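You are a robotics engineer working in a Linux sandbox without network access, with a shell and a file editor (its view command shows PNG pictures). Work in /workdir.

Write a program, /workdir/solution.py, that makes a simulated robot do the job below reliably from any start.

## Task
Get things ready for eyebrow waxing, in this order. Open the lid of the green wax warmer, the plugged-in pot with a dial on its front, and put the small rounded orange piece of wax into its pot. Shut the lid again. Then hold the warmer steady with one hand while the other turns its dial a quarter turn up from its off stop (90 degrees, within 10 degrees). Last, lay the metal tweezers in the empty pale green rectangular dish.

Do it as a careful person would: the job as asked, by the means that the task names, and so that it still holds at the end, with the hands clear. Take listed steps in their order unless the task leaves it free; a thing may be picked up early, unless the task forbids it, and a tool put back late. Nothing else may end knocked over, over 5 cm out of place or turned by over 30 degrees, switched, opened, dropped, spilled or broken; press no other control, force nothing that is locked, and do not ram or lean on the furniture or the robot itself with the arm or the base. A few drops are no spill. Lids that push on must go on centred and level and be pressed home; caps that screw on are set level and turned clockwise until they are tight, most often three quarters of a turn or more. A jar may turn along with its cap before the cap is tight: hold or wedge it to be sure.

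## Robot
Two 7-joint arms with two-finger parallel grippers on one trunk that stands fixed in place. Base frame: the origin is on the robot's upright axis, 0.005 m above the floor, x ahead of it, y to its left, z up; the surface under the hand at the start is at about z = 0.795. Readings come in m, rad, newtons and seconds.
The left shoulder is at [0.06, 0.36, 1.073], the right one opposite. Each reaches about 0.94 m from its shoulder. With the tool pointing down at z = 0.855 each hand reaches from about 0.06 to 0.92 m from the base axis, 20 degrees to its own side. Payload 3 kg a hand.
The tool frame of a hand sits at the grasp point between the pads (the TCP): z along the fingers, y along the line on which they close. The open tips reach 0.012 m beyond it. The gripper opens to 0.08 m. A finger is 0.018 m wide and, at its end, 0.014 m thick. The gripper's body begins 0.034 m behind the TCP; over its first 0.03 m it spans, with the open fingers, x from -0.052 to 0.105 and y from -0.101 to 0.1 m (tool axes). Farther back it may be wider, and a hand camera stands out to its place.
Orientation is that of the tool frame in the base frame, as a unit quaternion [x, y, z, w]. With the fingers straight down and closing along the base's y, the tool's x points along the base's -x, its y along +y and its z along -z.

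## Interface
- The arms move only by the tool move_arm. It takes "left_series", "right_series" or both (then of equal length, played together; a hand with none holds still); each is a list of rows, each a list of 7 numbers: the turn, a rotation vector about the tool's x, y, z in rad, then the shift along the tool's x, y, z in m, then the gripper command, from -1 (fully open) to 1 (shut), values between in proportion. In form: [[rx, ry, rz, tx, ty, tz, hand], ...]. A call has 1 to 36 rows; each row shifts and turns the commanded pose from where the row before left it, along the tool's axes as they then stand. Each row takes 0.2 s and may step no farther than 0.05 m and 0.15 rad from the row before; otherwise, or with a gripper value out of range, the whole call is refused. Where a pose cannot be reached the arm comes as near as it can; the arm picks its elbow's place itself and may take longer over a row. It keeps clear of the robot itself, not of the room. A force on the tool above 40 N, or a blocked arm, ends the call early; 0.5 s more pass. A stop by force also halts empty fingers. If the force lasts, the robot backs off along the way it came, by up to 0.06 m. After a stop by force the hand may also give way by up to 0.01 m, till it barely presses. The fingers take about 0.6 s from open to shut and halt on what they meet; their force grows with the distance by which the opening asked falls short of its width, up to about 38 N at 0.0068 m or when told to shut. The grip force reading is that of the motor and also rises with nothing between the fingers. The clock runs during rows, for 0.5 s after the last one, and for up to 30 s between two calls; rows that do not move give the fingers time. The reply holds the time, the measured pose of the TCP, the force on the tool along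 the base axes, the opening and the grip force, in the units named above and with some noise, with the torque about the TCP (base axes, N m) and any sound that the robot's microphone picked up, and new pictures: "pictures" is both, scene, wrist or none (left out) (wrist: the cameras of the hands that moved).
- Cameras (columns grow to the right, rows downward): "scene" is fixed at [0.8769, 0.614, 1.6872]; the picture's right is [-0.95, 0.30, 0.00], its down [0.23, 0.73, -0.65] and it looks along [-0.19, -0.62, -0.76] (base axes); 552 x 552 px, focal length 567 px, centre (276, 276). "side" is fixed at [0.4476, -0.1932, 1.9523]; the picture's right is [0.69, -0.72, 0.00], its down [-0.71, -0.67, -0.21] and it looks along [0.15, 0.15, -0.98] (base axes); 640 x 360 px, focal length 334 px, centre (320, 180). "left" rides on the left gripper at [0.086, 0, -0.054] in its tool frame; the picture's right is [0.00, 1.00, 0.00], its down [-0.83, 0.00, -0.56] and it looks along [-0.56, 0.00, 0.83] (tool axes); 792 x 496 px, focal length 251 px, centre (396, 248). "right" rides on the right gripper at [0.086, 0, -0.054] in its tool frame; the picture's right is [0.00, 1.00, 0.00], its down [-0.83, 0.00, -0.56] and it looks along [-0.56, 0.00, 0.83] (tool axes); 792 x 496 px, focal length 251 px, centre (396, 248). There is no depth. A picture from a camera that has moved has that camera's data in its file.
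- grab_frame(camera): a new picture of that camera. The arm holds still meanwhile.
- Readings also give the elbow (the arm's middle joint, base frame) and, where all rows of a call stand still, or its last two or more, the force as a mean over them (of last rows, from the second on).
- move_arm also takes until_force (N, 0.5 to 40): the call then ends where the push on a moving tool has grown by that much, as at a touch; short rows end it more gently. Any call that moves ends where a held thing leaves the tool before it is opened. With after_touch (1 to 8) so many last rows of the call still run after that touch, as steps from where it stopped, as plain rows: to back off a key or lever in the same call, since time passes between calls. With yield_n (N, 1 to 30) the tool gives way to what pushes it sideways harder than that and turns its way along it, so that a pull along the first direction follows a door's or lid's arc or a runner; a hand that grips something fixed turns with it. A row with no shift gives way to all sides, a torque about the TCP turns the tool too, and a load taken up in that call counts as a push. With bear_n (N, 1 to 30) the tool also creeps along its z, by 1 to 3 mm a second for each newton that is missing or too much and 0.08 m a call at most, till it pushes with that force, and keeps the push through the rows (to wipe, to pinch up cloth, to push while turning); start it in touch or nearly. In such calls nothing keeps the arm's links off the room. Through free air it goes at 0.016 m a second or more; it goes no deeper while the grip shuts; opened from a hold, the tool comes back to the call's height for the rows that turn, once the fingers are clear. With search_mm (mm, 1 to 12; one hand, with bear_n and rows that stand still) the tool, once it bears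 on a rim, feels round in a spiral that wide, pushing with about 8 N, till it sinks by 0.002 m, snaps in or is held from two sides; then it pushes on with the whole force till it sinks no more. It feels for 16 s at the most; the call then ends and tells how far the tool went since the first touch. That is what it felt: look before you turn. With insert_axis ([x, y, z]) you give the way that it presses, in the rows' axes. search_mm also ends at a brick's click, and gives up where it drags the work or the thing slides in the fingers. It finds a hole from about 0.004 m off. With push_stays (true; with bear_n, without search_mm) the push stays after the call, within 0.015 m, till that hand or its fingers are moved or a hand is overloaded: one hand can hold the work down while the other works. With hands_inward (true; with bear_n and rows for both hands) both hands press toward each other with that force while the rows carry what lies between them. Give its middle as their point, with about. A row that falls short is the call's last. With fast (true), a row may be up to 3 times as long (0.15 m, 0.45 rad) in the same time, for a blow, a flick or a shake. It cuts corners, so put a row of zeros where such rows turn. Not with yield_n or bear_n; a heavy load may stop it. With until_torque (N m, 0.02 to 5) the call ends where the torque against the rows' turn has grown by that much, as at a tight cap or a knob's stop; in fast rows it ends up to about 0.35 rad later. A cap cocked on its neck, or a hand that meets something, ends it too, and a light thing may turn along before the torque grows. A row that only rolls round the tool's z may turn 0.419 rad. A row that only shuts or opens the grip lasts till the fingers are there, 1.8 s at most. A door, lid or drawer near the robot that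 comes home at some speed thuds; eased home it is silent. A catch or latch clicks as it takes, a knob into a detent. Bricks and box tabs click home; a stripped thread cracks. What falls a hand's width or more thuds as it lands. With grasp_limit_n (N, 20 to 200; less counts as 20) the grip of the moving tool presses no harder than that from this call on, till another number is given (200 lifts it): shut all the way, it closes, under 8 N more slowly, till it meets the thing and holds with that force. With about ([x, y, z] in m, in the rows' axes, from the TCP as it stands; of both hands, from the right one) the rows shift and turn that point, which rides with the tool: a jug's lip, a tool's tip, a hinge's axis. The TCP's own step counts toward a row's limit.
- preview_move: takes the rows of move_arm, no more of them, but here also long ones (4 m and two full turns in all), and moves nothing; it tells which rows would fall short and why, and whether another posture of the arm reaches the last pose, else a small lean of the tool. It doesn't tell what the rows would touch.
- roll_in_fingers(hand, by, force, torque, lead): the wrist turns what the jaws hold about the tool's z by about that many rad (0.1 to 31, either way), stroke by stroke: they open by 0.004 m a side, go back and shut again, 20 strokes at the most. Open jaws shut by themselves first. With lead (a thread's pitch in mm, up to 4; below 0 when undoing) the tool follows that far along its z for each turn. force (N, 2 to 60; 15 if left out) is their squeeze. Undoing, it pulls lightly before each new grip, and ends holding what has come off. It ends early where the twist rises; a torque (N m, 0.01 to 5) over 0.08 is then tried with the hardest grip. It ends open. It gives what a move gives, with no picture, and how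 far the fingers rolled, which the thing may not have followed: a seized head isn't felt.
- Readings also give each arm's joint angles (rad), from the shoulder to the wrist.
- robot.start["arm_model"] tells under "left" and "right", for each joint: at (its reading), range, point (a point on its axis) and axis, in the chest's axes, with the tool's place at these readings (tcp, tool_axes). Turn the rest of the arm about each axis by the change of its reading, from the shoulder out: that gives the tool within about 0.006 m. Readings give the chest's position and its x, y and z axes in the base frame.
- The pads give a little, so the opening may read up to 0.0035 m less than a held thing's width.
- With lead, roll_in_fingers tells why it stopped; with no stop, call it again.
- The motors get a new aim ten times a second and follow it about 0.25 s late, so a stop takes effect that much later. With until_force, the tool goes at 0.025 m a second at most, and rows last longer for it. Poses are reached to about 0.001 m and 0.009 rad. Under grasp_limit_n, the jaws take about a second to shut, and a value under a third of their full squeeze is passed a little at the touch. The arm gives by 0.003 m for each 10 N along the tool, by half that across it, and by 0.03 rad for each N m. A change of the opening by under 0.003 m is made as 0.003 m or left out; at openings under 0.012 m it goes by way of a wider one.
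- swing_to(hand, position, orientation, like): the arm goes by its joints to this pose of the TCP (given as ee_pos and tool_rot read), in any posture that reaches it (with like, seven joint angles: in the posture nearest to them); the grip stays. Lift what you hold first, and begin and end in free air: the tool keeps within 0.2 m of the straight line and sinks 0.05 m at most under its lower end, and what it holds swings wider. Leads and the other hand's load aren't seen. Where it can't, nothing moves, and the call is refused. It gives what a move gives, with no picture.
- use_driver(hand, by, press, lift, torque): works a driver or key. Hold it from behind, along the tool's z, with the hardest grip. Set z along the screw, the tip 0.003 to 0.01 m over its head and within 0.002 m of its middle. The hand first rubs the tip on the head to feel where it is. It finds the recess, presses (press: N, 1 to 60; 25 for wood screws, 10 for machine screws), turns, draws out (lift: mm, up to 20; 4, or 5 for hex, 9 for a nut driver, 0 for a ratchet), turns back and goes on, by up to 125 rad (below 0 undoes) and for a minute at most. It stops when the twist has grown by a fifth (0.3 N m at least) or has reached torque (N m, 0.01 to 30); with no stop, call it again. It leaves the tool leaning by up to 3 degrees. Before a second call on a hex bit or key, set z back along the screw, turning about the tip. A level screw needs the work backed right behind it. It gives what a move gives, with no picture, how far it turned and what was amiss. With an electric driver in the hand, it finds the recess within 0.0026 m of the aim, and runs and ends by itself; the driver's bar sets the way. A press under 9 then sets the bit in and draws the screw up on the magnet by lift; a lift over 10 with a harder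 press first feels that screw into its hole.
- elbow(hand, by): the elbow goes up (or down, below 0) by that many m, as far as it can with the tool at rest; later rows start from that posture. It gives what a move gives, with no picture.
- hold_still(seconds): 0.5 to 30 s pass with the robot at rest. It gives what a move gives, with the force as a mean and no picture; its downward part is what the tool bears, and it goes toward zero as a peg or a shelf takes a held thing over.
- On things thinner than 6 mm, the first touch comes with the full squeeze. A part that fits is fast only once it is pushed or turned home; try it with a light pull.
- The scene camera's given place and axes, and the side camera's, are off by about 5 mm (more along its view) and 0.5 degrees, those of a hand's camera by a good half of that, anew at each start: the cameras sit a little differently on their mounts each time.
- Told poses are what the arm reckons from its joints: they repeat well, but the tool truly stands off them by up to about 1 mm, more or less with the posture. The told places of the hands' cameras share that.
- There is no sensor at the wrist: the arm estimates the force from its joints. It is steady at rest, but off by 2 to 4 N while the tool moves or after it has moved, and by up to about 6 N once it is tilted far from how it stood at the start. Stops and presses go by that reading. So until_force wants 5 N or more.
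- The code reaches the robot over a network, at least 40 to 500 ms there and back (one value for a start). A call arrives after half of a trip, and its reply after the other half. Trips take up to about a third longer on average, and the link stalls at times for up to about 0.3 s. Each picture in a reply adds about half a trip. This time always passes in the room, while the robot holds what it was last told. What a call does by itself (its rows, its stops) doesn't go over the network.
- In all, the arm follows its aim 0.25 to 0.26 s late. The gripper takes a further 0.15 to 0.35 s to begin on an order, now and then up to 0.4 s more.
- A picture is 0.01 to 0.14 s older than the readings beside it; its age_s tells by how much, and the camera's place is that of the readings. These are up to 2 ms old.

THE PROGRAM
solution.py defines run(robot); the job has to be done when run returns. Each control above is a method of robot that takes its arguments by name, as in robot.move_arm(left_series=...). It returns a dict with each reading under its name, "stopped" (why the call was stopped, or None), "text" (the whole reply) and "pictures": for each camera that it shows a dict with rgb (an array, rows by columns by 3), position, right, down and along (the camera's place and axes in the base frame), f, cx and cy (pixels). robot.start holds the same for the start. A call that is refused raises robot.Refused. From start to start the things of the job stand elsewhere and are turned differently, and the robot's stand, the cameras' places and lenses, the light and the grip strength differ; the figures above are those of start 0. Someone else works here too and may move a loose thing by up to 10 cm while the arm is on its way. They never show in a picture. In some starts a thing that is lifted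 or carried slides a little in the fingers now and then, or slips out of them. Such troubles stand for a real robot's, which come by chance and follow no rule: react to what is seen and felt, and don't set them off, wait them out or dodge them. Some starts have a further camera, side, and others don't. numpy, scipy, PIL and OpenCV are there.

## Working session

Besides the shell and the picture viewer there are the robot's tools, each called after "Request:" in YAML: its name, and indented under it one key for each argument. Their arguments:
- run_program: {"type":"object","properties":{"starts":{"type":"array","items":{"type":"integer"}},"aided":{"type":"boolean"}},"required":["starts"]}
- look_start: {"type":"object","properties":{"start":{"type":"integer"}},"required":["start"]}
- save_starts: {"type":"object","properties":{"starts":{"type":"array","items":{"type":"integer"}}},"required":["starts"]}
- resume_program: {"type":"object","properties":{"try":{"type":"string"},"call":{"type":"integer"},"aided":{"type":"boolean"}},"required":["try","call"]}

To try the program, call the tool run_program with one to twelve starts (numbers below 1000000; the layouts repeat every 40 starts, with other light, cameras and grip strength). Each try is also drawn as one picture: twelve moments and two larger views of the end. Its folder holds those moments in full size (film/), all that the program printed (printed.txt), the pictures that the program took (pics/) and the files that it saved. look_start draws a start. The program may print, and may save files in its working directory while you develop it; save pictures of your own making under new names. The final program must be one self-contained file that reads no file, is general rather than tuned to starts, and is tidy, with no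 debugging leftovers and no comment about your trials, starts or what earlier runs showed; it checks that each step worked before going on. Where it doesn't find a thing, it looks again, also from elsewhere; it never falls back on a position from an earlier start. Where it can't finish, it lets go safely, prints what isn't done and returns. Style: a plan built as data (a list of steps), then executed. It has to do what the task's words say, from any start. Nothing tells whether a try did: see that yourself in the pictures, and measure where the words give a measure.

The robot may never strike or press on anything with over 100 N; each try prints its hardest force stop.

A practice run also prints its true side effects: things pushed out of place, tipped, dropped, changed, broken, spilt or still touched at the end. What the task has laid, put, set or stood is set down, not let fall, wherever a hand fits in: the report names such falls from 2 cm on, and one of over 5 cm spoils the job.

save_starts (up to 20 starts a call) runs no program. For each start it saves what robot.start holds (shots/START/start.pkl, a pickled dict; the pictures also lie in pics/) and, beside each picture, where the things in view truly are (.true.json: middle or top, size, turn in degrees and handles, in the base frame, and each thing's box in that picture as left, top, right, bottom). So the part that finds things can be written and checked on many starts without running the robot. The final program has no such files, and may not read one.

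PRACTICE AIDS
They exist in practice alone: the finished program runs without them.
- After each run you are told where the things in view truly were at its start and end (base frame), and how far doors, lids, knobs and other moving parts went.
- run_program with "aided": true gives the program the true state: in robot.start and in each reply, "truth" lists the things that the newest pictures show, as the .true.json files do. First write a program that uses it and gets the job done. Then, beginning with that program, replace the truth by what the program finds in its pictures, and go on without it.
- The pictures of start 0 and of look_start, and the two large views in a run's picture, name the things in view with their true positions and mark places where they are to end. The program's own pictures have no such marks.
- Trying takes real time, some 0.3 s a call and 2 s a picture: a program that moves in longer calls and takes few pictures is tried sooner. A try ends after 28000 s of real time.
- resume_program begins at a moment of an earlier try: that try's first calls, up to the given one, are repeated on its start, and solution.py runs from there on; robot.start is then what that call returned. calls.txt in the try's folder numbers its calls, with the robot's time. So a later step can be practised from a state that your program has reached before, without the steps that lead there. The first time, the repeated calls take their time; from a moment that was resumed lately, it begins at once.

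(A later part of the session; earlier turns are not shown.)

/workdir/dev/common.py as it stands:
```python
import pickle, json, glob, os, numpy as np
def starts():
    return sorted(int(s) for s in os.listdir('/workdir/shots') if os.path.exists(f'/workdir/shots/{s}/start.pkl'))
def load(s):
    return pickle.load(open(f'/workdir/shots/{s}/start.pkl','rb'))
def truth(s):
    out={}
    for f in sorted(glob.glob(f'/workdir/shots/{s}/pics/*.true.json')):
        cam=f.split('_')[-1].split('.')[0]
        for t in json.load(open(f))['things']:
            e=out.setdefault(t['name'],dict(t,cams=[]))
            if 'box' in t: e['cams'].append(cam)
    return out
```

View /workdir/dev/m_scene0.jpg

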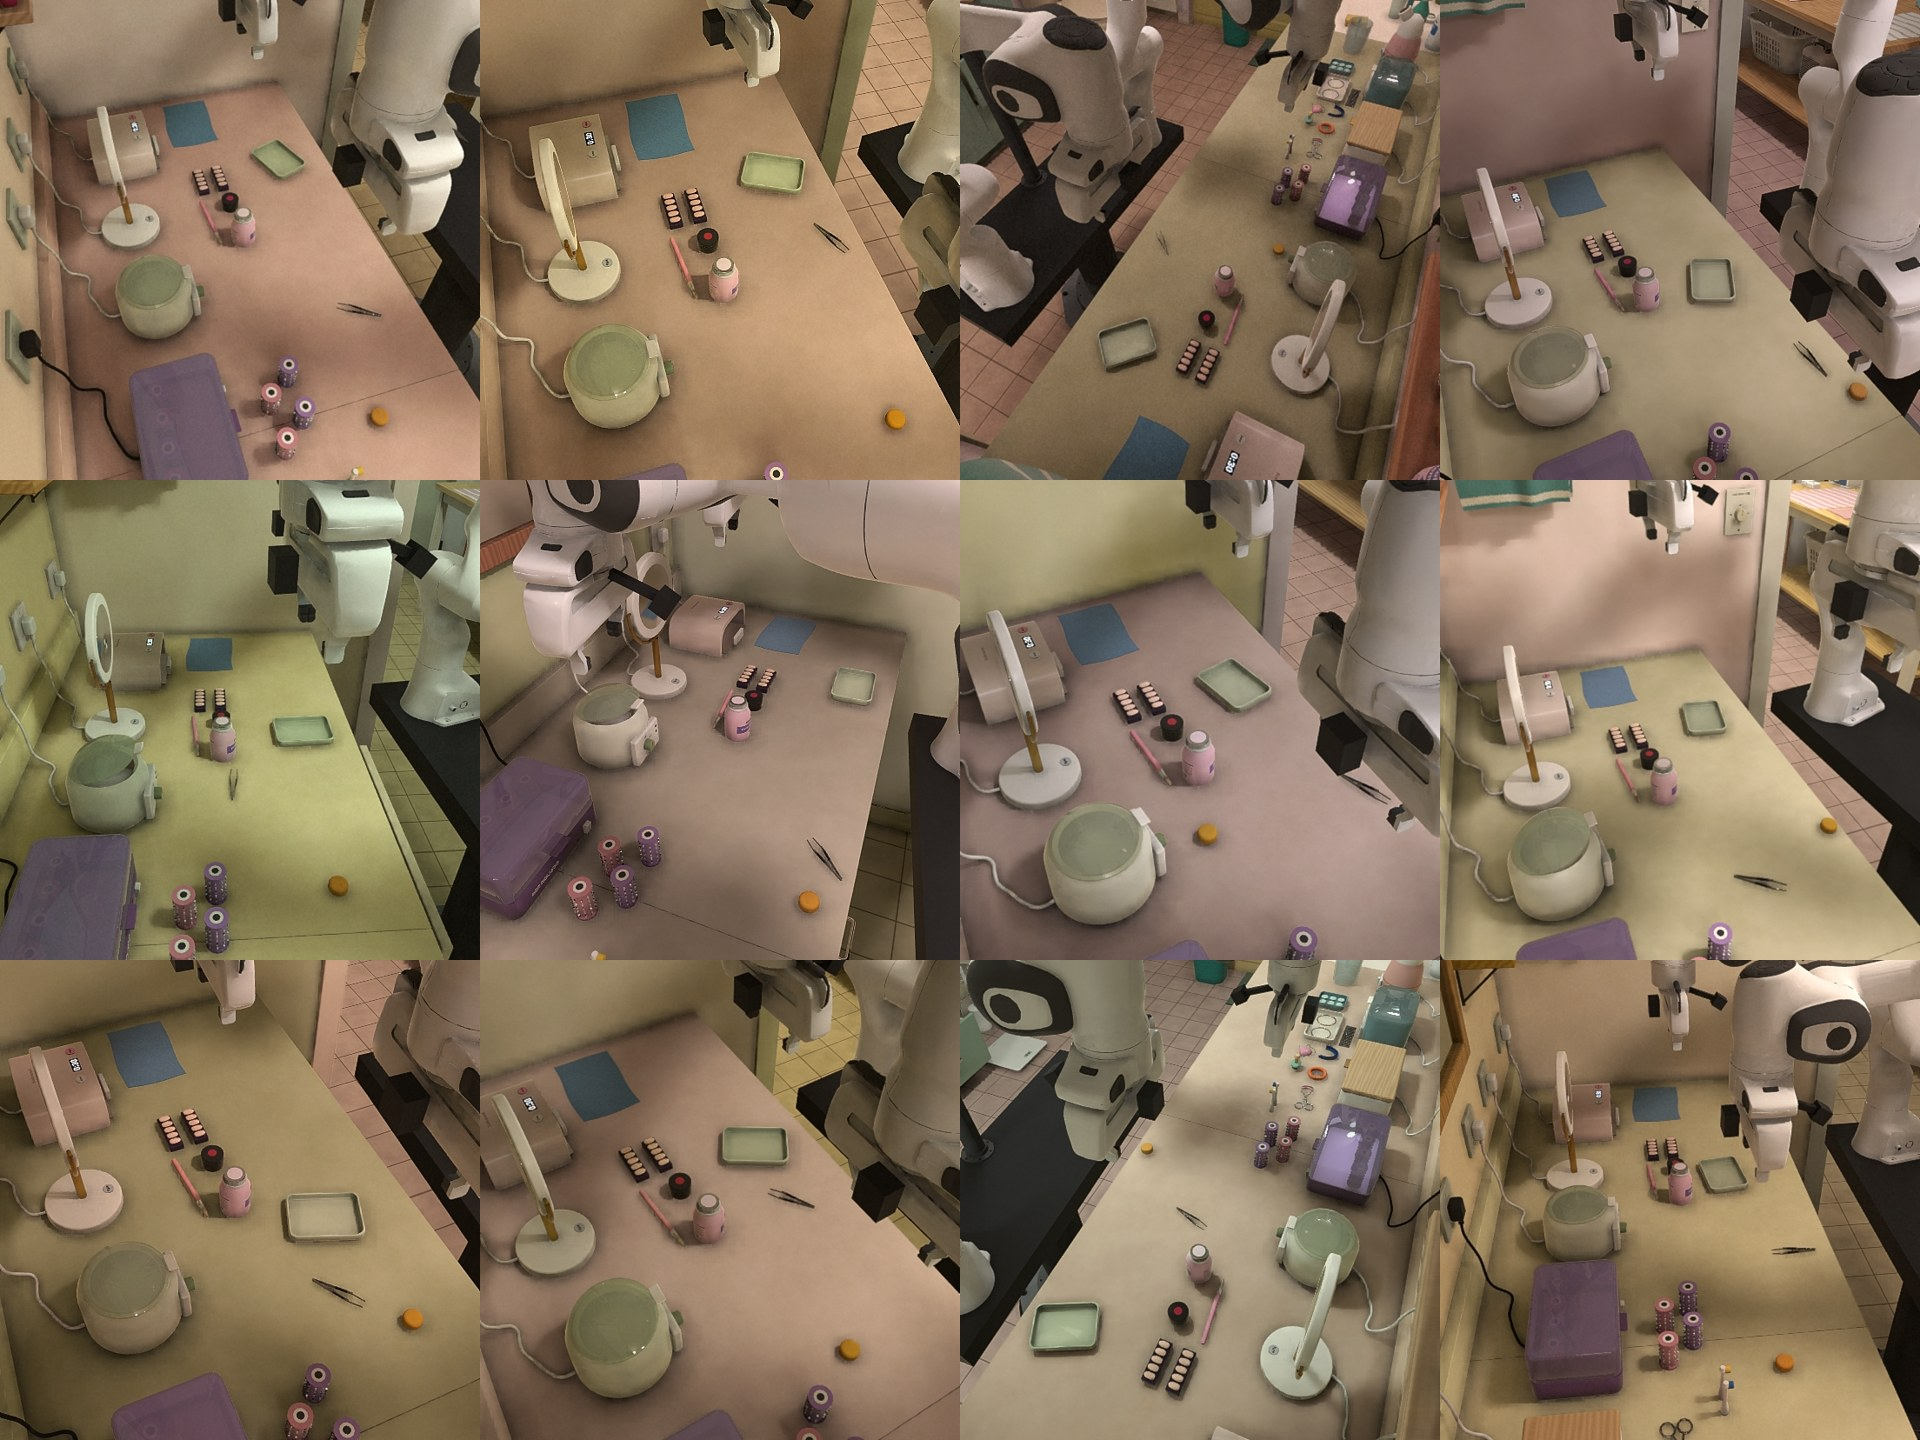

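```bash
cd /workdir/dev && python - <<'E'
from common import *
from PIL import Image
import json
ss=starts()
im=Image.new('RGB',(7*270,4*270))
for i,s in enumerate(ss):
    d=load(s)
    t=json.load(open(f'/workdir/shots/{s}/pics/000_left.true.json'))['things']
    b=[x for x in t if x['name']=='wax warmer'][0]['box']
    cx,cy=(b[0]+b[2])//2,(b[1]+b[3])//2
    im.paste(Image.fromarray(d['pictures']['left']['rgb']).crop((cx-67,cy-67,cx+68,cy+68)).resize((270,270),Image.BICUBIC),((i%7)*270,(i//7)*270))
im.save('m_w.jpg',quality=90)
for s in [0,5,33]:
    t=truth(s)
    print(s)
    for n,e in t.items(): print('  ',n,e['centre'],e.get('size'),e.get('yaw'))
E
```

```text
0
   wax warmer lid [0.88, 0.028, 0.903] None None
   wax block [0.551, 0.372, 0.804] [0.032, 0.032, 0.018] -79.0
   wax warmer [0.877, 0.028, 0.844] [0.15, 0.157, 0.098] -90.0
   wax warmer dial [0.792, 0.038, 0.836] None None
   tweezers [0.484, 0.157, 0.798] [0.017, 0.091, 0.006] -124.0
   wax dish [0.484, -0.334, 0.804] [0.13, 0.095, 0.018] 109.0
   makeup mirror head [0.9, -0.212, 1.027] None None
   dabber dish [0.655, -0.101, 0.885] None None
   gel pot lid [0.655, -0.211, 0.822] [0.043, 0.043, 0.009] -90.0
   nail polish bottle [0.994, -0.244, 1.362] [0.028, 0.028, 0.074] -86.0
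   polish remover dabber [0.655, -0.101, 0.836] [0.054, 0.054, 0.083] -90.0
   first false fingernail [0.654, -0.279, 0.815] [0.012, 0.021, 0.003] -90.0
   hot roller [0.68, 0.253, 0.826] [0.035, 0.033, 0.062] -90.0
   second false fingernail [0.654, -0.295, 0.815] [0.012, 0.021, 0.003] -90.0
   gel polish pot [0.655, -0.211, 0.806] [0.042, 0.042, 0.022] -90.0
5
   wax warmer lid [0.862, -0.067, 0.917] None None
   wax block [0.494, 0.184, 0.799] [0.032, 0.032, 0.018] 126.0
   wax warmer [0.854, -0.066, 0.839] [0.15, 0.157, 0.098] -96.0
   wax warmer dial [0.77, -0.046, 0.831] None None
   tweezers [0.622, -0.09, 0.793] [0.017, 0.091, 0.006] 169.0
   wax dish [0.44, -0.233, 0.799] [0.13, 0.095, 0.018] -5.0
   dabber dish [0.63, -0.186, 0.88] None None
   polish remover dabber [0.63, -0.186, 0.832] [0.054, 0.054, 0.083] -96.0
   gel pot lid [0.618, -0.295, 0.817] [0.043, 0.043, 0.009] -96.0
   gel polish pot [0.618, -0.295, 0.801] [0.042, 0.042, 0.022] -96.0
   makeup mirror head [0.862, -0.32, 1.022] None None
   first false fingernail [0.612, -0.363, 0.81] [0.012, 0.021, 0.003] -96.0
   second false fingernail [0.61, -0.379, 0.81] [0.012, 0.021, 0.003] -96.0
   third false fingernail [0.608, -0.395, 0.81] [0.012, 0.021, 0.003] -96.0
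33
   wax warmer lid [0.852, 0.139, 0.905] None None
   wax block [0.576, 0.227, 0.806] [0.032, 0.032, 0.018] -85.0
   wax warmer [0.849, 0.138, 0.846] [0.15, 0.157, 0.098] -65.0
   wax warmer dial [0.767, 0.11, 0.838] None None
   tweezers [0.533, 0.133, 0.8] [0.017, 0.091, 0.006] 142.0
   wax dish [0.445, -0.256, 0.806] [0.13, 0.095, 0.018] 14.0
   dabber dish [0.617, -0.013, 0.887] None None
   gel pot lid [0.621, -0.123, 0.823] [0.043, 0.043, 0.009] -88.0
   polish remover dabber [0.617, -0.013, 0.838] [0.054, 0.054, 0.083] -88.0
   makeup mirror head [0.866, -0.113, 1.029] None None
   first false fingernail [0.624, -0.191, 0.816] [0.012, 0.021, 0.003] -88.0
   second false fingernail [0.625, -0.207, 0.816] [0.012, 0.021, 0.003] -88.0
   gel polish pot [0.621, -0.123, 0.808] [0.042, 0.042, 0.022] -88.0
   third false fingernail [0.625, -0.223, 0.816] [0.012, 0.021, 0.003] -88.0
   fourth false fingernail [0.626, -0.239, 0.816] [0.012, 0.021, 0.003] -88.0
   fifth false fingernail [0.627, -0.255, 0.816] [0.012, 0.021, 0.003] -88.0
```

View /workdir/dev/m_w.jpg

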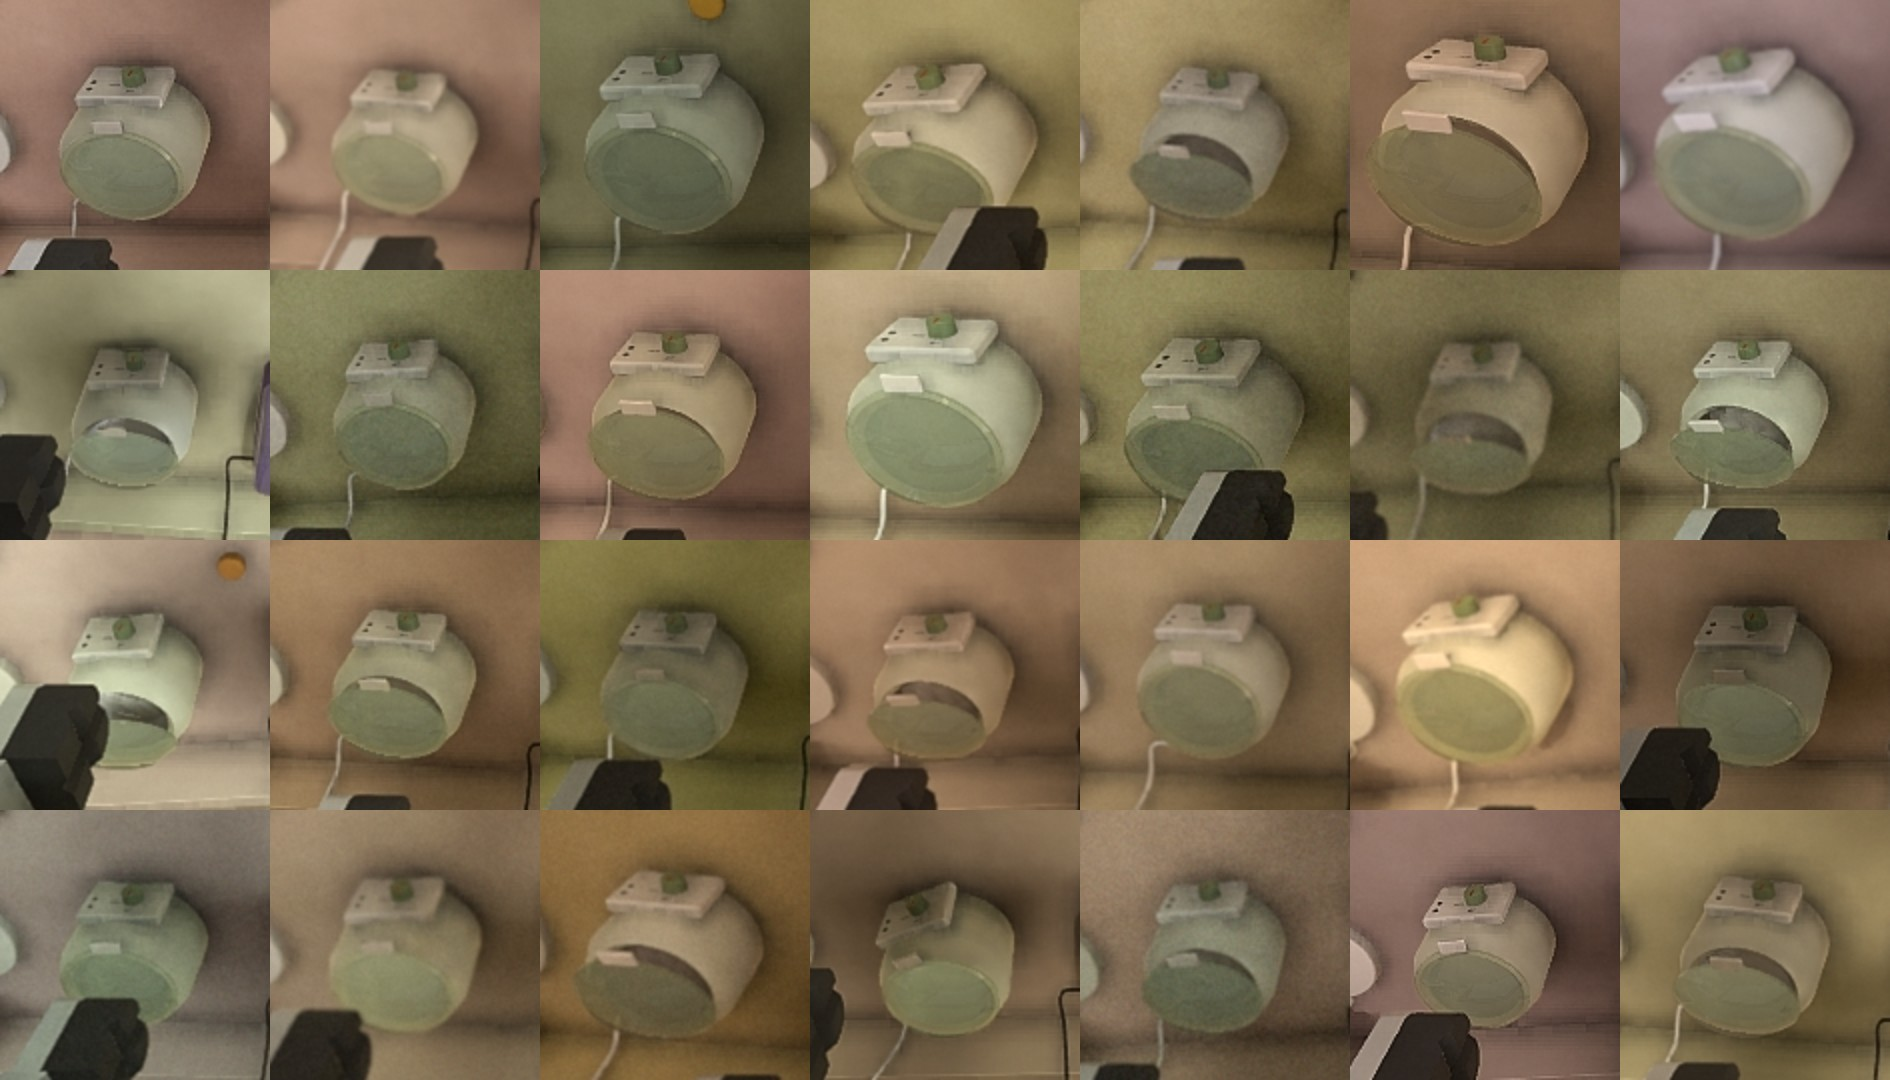

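```bash
cd /workdir/dev && cat > base.py <<'E'
import numpy as np, cv2, pickle
from scipy.spatial.transform import Rotation as Rot

def unit(v):
    v=np.asarray(v,float); return v/np.linalg.norm(v)
def rot(axis,a):
    return Rot.from_rotvec(unit(axis)*a).as_matrix()
D=np.radians
DOWN=np.diag([-1.,1.,-1.])
def ori(heading=0,tilt=0,roll=0):
    """tool z tilted from straight down toward the heading; roll 0: camera on the near/low side"""
    return rot([0,0,1],D(heading))@rot([0,1,0],-D(tilt))@DOWN@rot([0,0,1],D(roll))

class Bot:
    def __init__(s,robot):
        s.r=robot; s.last=dict(robot.start); s.grip={h:1-2*min(robot.start[h+'_grip_width'],.08)/.08 for h in('left','right')}; s.n=0; s.truth={}; s.shots=[]
        s.take(robot.start)
    def take(s,rep):
        s.last.update(rep)
        for t in rep.get('truth',[]) if isinstance(rep.get('truth',[]),list) else rep['truth'].get('things',[]):
            s.truth[t['name']]=t
        return rep
    def pose(s,h):
        return np.array(s.last[h+'_ee_pos']),Rot.from_quat(s.last[h+'_tool_rot']).as_matrix()
    def rows(s,h,way,step=.04,turn=.13,grip=None):
        p,R=s.pose(h); out=[]
        if grip is not None: s.grip[h]=grip
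        for q,Q in way:
            q=np.asarray(q,float); Q=R if Q is None else Q
            rv=Rot.from_matrix(R.T@Q).as_rotvec()
            n=max(1,int(np.ceil(max(np.linalg.norm(q-p)/step,np.linalg.norm(rv)/turn))))
            for i in range(n):
                Ri=R@Rot.from_rotvec(rv*i/n).as_matrix()
                out.append([*(rv/n),*(Ri.T@(q-p)/n),s.grip[h]])
            p,R=q,Q
        return [[float(x) for x in r] for r in out]
    def path(s,h,way,step=.04,turn=.13,grip=None,**kw):
        rows=s.rows(h,way,step,turn,grip)
        for i in range(0,len(rows),36):
            rep=s.take(s.r.move_arm(**{h+'_series':rows[i:i+36]},**kw))
            if rep['stopped']: break
        p,R=s.pose(h); q,Q=way[-1]
        print(h,'t',rep['time_s'],'at',p,'err',np.round(p-q,4),'ang',None if Q is None else round(Rot.from_matrix(R.T@Q).magnitude(),3),'F',rep[h+'_contact_force'],'T',rep[h+'_wrist_torque'],'w',rep[h+'_grip_width'],'stop',rep['stopped'], [l for l in rep['text'].split('\n') if not l.startswith(('left_','right_','chest','time_s'))])
        return rep
    def go(s,h,p,R=None,**kw): return s.path(h,[(p,R)],**kw)
    def swing(s,h,p,R,like=None):
        kw={} if like is None else {'like':[float(x) for x in like]}
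        rep=s.take(s.r.swing_to(hand=h,position=[float(x) for x in p],orientation=[float(x) for x in Rot.from_matrix(R).as_quat()],**kw))
        print('swing',h,rep['time_s'],rep[h+'_ee_pos'],rep[h+'_joint angles'],rep['stopped']); return rep
    def jaw(s,h,w,**kw):
        s.grip[h]=float(np.clip(1-2*w/.08,-1,1))
        rep=s.take(s.r.move_arm(**{h+'_series':[[0,0,0,0,0,0,s.grip[h]]]},**kw))
        print('jaw',h,rep[h+'_grip_width'],rep[h+'_finger_force'],rep[h+'_contact_force'],rep['stopped']); return rep
    def snap(s,cam,tag=''):
        rep=s.take(s.r.grab_frame(camera=cam)); pic=dict(rep['pictures'][cam])
        pic.update(cam=cam,tag=tag,truth=dict(s.truth),pose={h:s.pose(h) for h in('left','right')},width={h:s.last[h+'_grip_width'] for h in('left','right')})
        s.shots.append(pic); return pic
    def dump(s):
        pickle.dump(s.shots,open('shots.pkl','wb'))
E
cat > e1.py <<'E'
def run(robot):
    b=Bot(robot)
    print(type(robot.start.get('truth')), robot.start.keys())
    W=np.array(b.truth['wax warmer']['centre']); z0=b.truth['wax warmer']['foot_top_z'][0]
    try:
        h='left'
        rep=b.go(h,[W[0]-.12,W[1],z0+.22],ori(0,10)); print(rep['text']); b.snap(h)
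        print(b.last['text'])
        b.go(h,[W[0]-.10,W[1],z0+.15],ori(0,15)); b.snap(h)
        b.go(h,[W[0]-.12,W[1],z0+.10],ori(0,35)); b.snap(h); b.snap('scene')
        b.go(h,[W[0]-.12,W[1],z0+.11],ori(0,55)); b.snap(h); b.snap('scene')
        b.go(h,[W[0]-.10,W[1]+.05,z0+.16],ori(-30,35))
        b.go(h,[W[0]-.07,W[1]+.05,z0+.15],ori(-60,30)); b.snap(h)
        b.go(h,[W[0]-.07,W[1]+.03,z0+.16],ori(-90,30)); b.snap(h); b.snap('scene')
        b.go(h,[W[0]-.1,W[1]+.05,z0+.25],ori(-20,30))
        b.go(h,[.55,.12,z0+.25],ori(0,0))
        h='right'
        b.go(h,[.55,-.12,z0+.3],ori(90,56)); b.snap(h)
        b.go('left',[.55,.16,z0+.25],ori(0,0,90)); b.snap(h); b.snap('scene')
    finally:
        b.dump()
E
cat base.py e1.py > ../solution.py
```

```text
(no output)
```

Request:
run_program:
  starts: [0]
  aided: true

```text
start 0: the program ran to its end; ended at 28 s after 23 calls; force stops 0; side effects: none; picture: runs/003_start0/film.png
truly, at the start (base frame, m): wax warmer lid middle [0.88, 0.028, 0.903], turned to -0.0 degrees (shut 0.0, open 100.0); wax block middle [0.551, 0.372, 0.804], turned -79.0 degrees; wax warmer middle [0.877, 0.028, 0.844], turned -90.0 degrees; wax warmer dial middle [0.792, 0.038, 0.836], turned to 0.0 degrees (shut 0.0, open 140.0); tweezers middle [0.484, 0.157, 0.798], turned -124.0 degrees; wax dish middle [0.484, -0.334, 0.804], turned 109.0 degrees; makeup mirror head middle [0.9, -0.212, 1.027], turned to 0.0 degrees (shut 0.0, open 40.0); dabber dish middle [0.655, -0.101, 0.885], slid to -0.0 (shut 0.0, open 0.004); gel pot lid middle [0.655, -0.211, 0.822], turned -90.0 degrees; nail polish bottle middle [0.994, -0.244, 1.362], turned -86.0 degrees; polish remover dabber middle [0.655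, -0.101, 0.836], turned -90.0 degrees; first false fingernail middle [0.654, -0.279, 0.815], turned -90.0 degrees; hot roller middle [0.68, 0.253, 0.826], turned -90.0 degrees; second false fingernail middle [0.654, -0.295, 0.815], turned -90.0 degrees; nail polish bottle middle [1.0, -0.293, 1.362], turned -94.0 degrees; gel polish pot middle [0.655, -0.211, 0.806], turned -90.0 degrees
truly, at the end (base frame, m): wax warmer lid middle [0.88, 0.028, 0.903], turned to -0.0 degrees (shut 0.0, open 100.0); wax block middle [0.551, 0.372, 0.804], turned -79.0 degrees; wax warmer middle [0.877, 0.028, 0.844], turned -90.0 degrees; wax warmer dial middle [0.792, 0.038, 0.836], turned to 0.0 degrees (shut 0.0, open 140.0); tweezers middle [0.484, 0.157, 0.798], turned -124.0 degrees; wax dish middle [0.484, -0.334, 0.804], turned 109.0 degrees; dabber dish middle [0.655, -0.101, 0.885], slid to -0.0 (shut 0.0, open 0.004); hot roller middle [0.68, 0.253, 0.826], turned -90.0 degrees; polish remover dabber middle [0.655, -0.101, 0.836], turned -90.0 degrees; gel pot lid middle [0.655, -0.211, 0.822], turned -90.0 degrees; hot roller middle [0.681, 0.333, 0.826], turned -90.0 degrees; hot roller middle [0.728, 0.293, 0.826], turned -90.0 degrees; gel polish pot middle [0.655, -0.211, 0.806], turned -90.0 degrees; first false fingernail middle [0.654, -0.279, 0.815], turned -90.0 degrees; nail gel brush middle [0.715, -0.171, 0.8], turned 5.0 degrees; second false fingernail middle [0.654, -0.295, 0.815], turned -90.0 degrees
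truly, parts that move: wax warmer lid turns from 0 (shut) to 100 (open) degrees: -0 at the start, -0 to -0 on the way, -0 at the end; wax warmer dial turns from 0 (shut) to 140 (open) degrees: 0 at the start, 0 to 0 on the way, 0 at the end; makeup mirror head turns from 0 (shut) to 40 (open) degrees: 0 at the start, 0 to 0 on the way, 0 at the end; dabber dish slides from 0 (shut) to 4 (open) mm: -0 at the start, -0 to -0 on the way, -0 at the end; roller set switch turns from -11 (shut) to 11 (open) degrees: -11 at the start, -11 to -11 on the way, -11 at the end; mirror light button slides from 0 (shut) to 2 (open) mm: -0 at the start, -0 to -0 on the way, -0 at the end; roller set lid turns from 0 (shut) to 92 (open) degrees: -0 at the start, -0 to -0 on the way, -0 at the end
 [-0.001, 1.0, 0.0, 0.0]
right_contact_force: [0.7, 0.2, 1.3]
right_wrist_torque: [0.06, 0.17, 0.13]
right_grip_width: 0.0799
right_finger_force: 0.1
right_joint angles: [0.161, 0.021, 0.098, 1.655, -0.002, 1.466, 0.258]
right_elbow: [0.146, -0.3379, 1.3871]
left joints allow a turn about the tool's z of: [4.363, -1.745]
chest position: [-0.0003, 0.0, 1.073]
chest axes: [[1.0, 0.0, 0.0002], [0.0, 1.0, -0.0001], [-0.0002, 0.0001, 1.0]]
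taken
left t 3.8 at [0.7763 0.0292 0.9443] err [-0.0007  0.0012 -0.0007] ang 0.002 F [-0.1, 0.4, -0.9] T [-0.13, 0.04, 0.12] w 0.0799 stop None ["left joints allow a turn about the tool's z of: [4.538, -1.92]"]
left t 5.5 at [0.7579 0.0282 0.8951] err [0.0009 0.0002 0.0001] ang 0.011 F [-0.8, 2.9, -1.2] T [-0.24, -0.2, -0.16] w 0.0799 stop None ["left joints allow a turn about the tool's z of: [4.887, -2.094]"]
left t 7.4 at [0.7575 0.028  0.9055] err [0.0005 0.     0.0005] ang 0.01 F [-0.1, 3.2, -2.6] T [-0.25, -0.26, -0.18] w 0.0799 stop None ["left joints allow a turn about the tool's z of: [5.76, -2.269]"]
left t 10.4 at [0.7766 0.0765 0.9544] err [-0.0004 -0.0015 -0.0006] ang 0.008 F [-1.2, -1.6, 0.0] T [0.07, 0.0, 0.24] w 0.0799 stop None ["left joints allow a turn about the tool's z of: [4.189, -2.967]"]
left t 12.1 at [0.8071 0.078  0.9454] err [0.0001 0.     0.0004] ang 0.006 F [-0.7, -0.1, 0.0] T [-0.15, 0.05, 0.11] w 0.0799 stop None ["left joints allow a turn about the tool's z of: [3.316, -3.142]"]
left t 14.6 at [0.8069 0.059  0.9545] err [-0.0001  0.001  -0.0005] ang 0.004 F [-1.7, -0.2, 1.1] T [-0.13, 0.03, 0.26] w 0.0799 stop None ["left joints allow a turn about the tool's z of: [2.618, -3.491]"]
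left t 18.0 at [0.7769 0.0784 1.0457] err [-0.0001  0.0004  0.0007] ang 0.004 F [-1.9, -0.4, 0.3] T [-0.1, -0.2, 0.03] w 0.0799 stop None ["left joints allow a turn about the tool's z of: [4.189, -2.443]"]
left t 20.0 at [0.5499 0.1194 1.0449] err [-0.0001 -0.0006 -0.0001] ang 0.006 F [-0.1, -0.6, 0.0] T [-0.13, 0.12, 0.11] w 0.0799 stop None ["left joints allow a turn about the tool's z of: [4.014, -1.571]"]
right t 23.5 at [ 0.5506 -0.1196  1.0954] err [0.0006 0.0004 0.0004] ang 0.006 F [2.3, -1.8, 3.3] T [-0.24, -0.08, 0.51] w 0.0799 stop None ["right joints allow a turn about the tool's z of: [4.014, -1.571]"]
left t 27.2 at [0.5504 0.1598 1.0443] err [ 0.0004 -0.0002 -0.0007] ang 0.002 F [0.0, -0.6, -0.1] T [-0.05, 0.15, 0.2] w 0.0799 stop None ["left joints allow a turn about the tool's z of: [2.443, -3.84]"]
```

```bash
cd /workdir; ls runs/003_start0 runs/003_start0/*/ ; head -5 runs/003_start0/printed.txt | cut -c1-900; cat runs/003_start0/calls.txt | cut -c1-150 | head -8; cat > dev/mont.py <<'E'
import sys,pickle,numpy as np
from PIL import Image
def mont(ims,out,cols=2,scale=1):
    ims=[Image.fromarray(i) if isinstance(i,np.ndarray) else i for i in ims]
    ims=[i.resize((int(i.width*scale),int(i.height*scale)),Image.BICUBIC) for i in ims]
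    w=max(i.width for i in ims); h=max(i.height for i in ims)
    im=Image.new('RGB',(cols*w,-(-len(ims)//cols)*h))
    for k,i in enumerate(ims): im.paste(i,((k%cols)*w,(k//cols)*h))
    im.save(out,quality=90)
if __name__=='__main__':
    sh=pickle.load(open(sys.argv[1]+'/shots.pkl','rb'))
    idx=[int(x) for x in sys.argv[2].split(',')] if len(sys.argv)>2 and sys.argv[2]!='a' else range(len(sh))
    mont([sh[i]['rgb'] for i in idx],'/workdir/dev/m.jpg',int(sys.argv[3]) if len(sys.argv)>3 else 2,float(sys.argv[4]) if len(sys.argv)>4 else 1)
    print([(i,sh[i]['cam'],sh[i]['tag']) for i in idx])
E
python dev/mont.py runs/003_start0 0,1,2,4,6,7
```

```text
runs/003_start0:
calls.txt
film
film.png
pics
printed.txt
shots.pkl
solution.py

runs/003_start0/film/:
00_0s.png
01_6s.png
02_6s.png
03_6s.png
04_8s.png
05_15s.png
06_15s.png
07_15s.png
08_24s.png
09_28s.png
10_28s.png
11_28s.png

runs/003_start0/pics/:
000_left.json
000_left.png
000_right.json
000_right.png
000_scene.json
000_scene.png
000_side.json
000_side.png
002_left.json
002_left.png
004_left.json
004_left.png
007_left.json
007_left.png
008_scene.json
008_scene.png
010_left.json
010_left.png
011_scene.json
011_scene.png
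014_left.json
014_left.png
017_left.json
017_left.png
018_scene.json
018_scene.png
023_right.json
023_right.png
025_right.json
025_right.png
026_scene.json
026_scene.png
<class 'list'> dict_keys(['stopped', 'text', 'time_s', 'left_ee_pos', 'left_tool_rot', 'left_contact_force', 'left_wrist_torque', 'left_grip_width', 'left_finger_force', 'left_joint angles', 'left_elbow', 'right_ee_pos', 'right_tool_rot', 'right_contact_force', 'right_wrist_torque', 'right_grip_width', 'right_finger_force', 'right_joint angles', 'right_elbow', 'chest position', 'chest axes', 'truth', 'pictures', 'arm_model'])
left t 2.5 at [0.7573 0.0267 1.0155] err [ 0.0003 -0.0013  0.0005] ang 0.005 F [-2.3, 1.7, 0.4] T [-0.28, -0.18, 0.2] w 0.0799 stop None ["left joints allow a turn about the tool's z of: [4.363, -1.745]"]
time_s: 2.5
left_ee_pos: [0.7573, 0.0267, 1.0155]
left_tool_rot: [-0.001, 0.996, -0.001, 0.085]
1 2.5 s move_arm
2 2.6 s grab_frame
3 3.8 s move_arm
4 4.0 s grab_frame
5 5.5 s move_arm
6 5.7 s grab_frame
7 6.0 s grab_frame
8 7.4 s move_arm
[(0, 'left', ''), (1, 'left', ''), (2, 'left', ''), (4, 'left', ''), (6, 'left', ''), (7, 'left', '')]
```

View /workdir/dev/m.jpg

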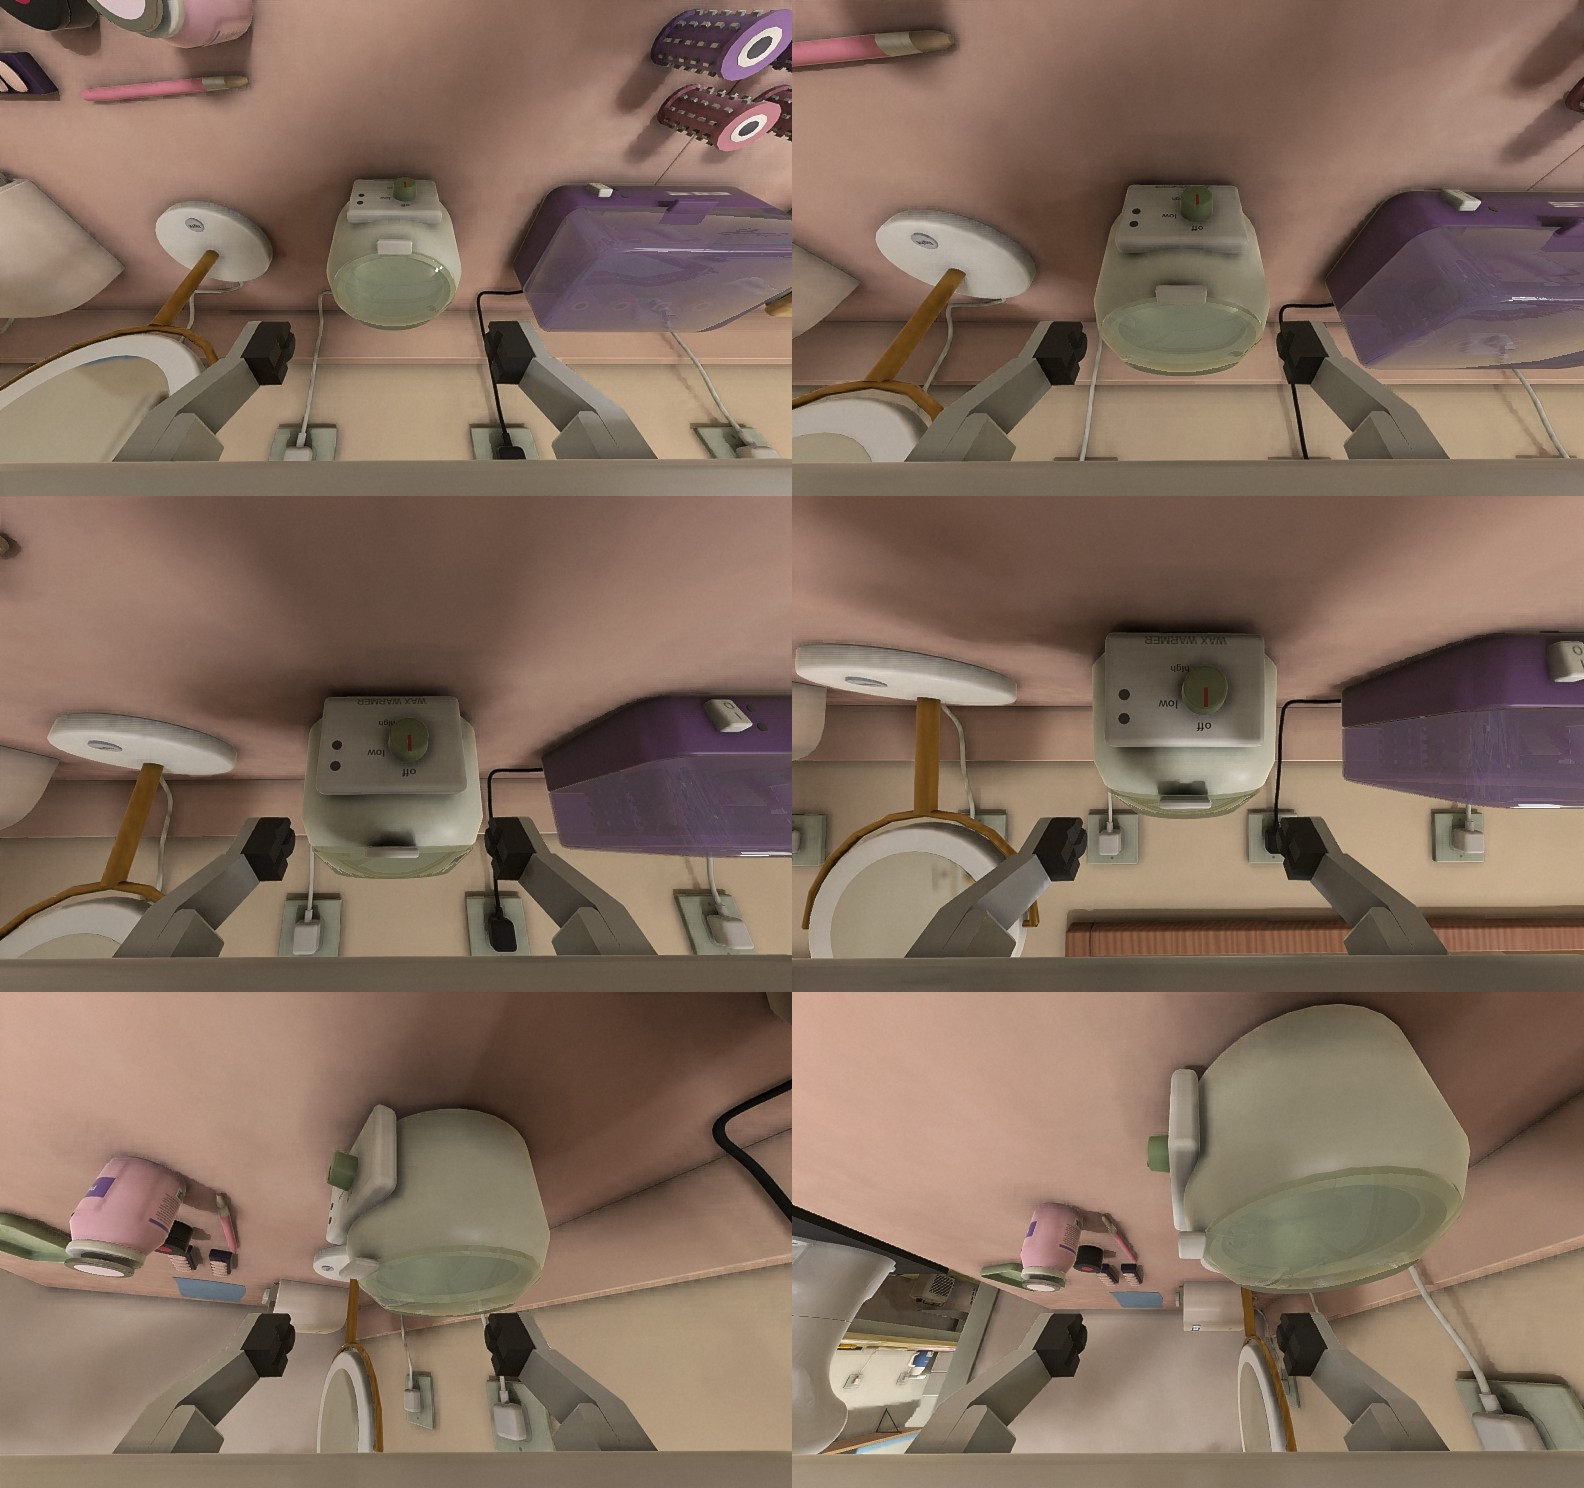

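```bash
cd /workdir && python dev/mont.py runs/003_start0 9,10,3,5,8,11 3; cd dev; python - <<'E'
import pickle,numpy as np
from mont import mont
sh=pickle.load(open('../runs/003_start0/shots.pkl','rb'))
ims=[]
for i,(x,y) in [(1,(390,280)),(2,(392,290)),(4,(392,228)),(7,(430,190))]:
    ims.append(sh[i]['rgb'][y-115:y+115,x-115:x+115])
mont(ims,'m2.jpg',2,3.5)
E
```

```text
[(9, 'right', ''), (10, 'right', ''), (3, 'scene', ''), (5, 'scene', ''), (8, 'scene', ''), (11, 'scene', '')]
```

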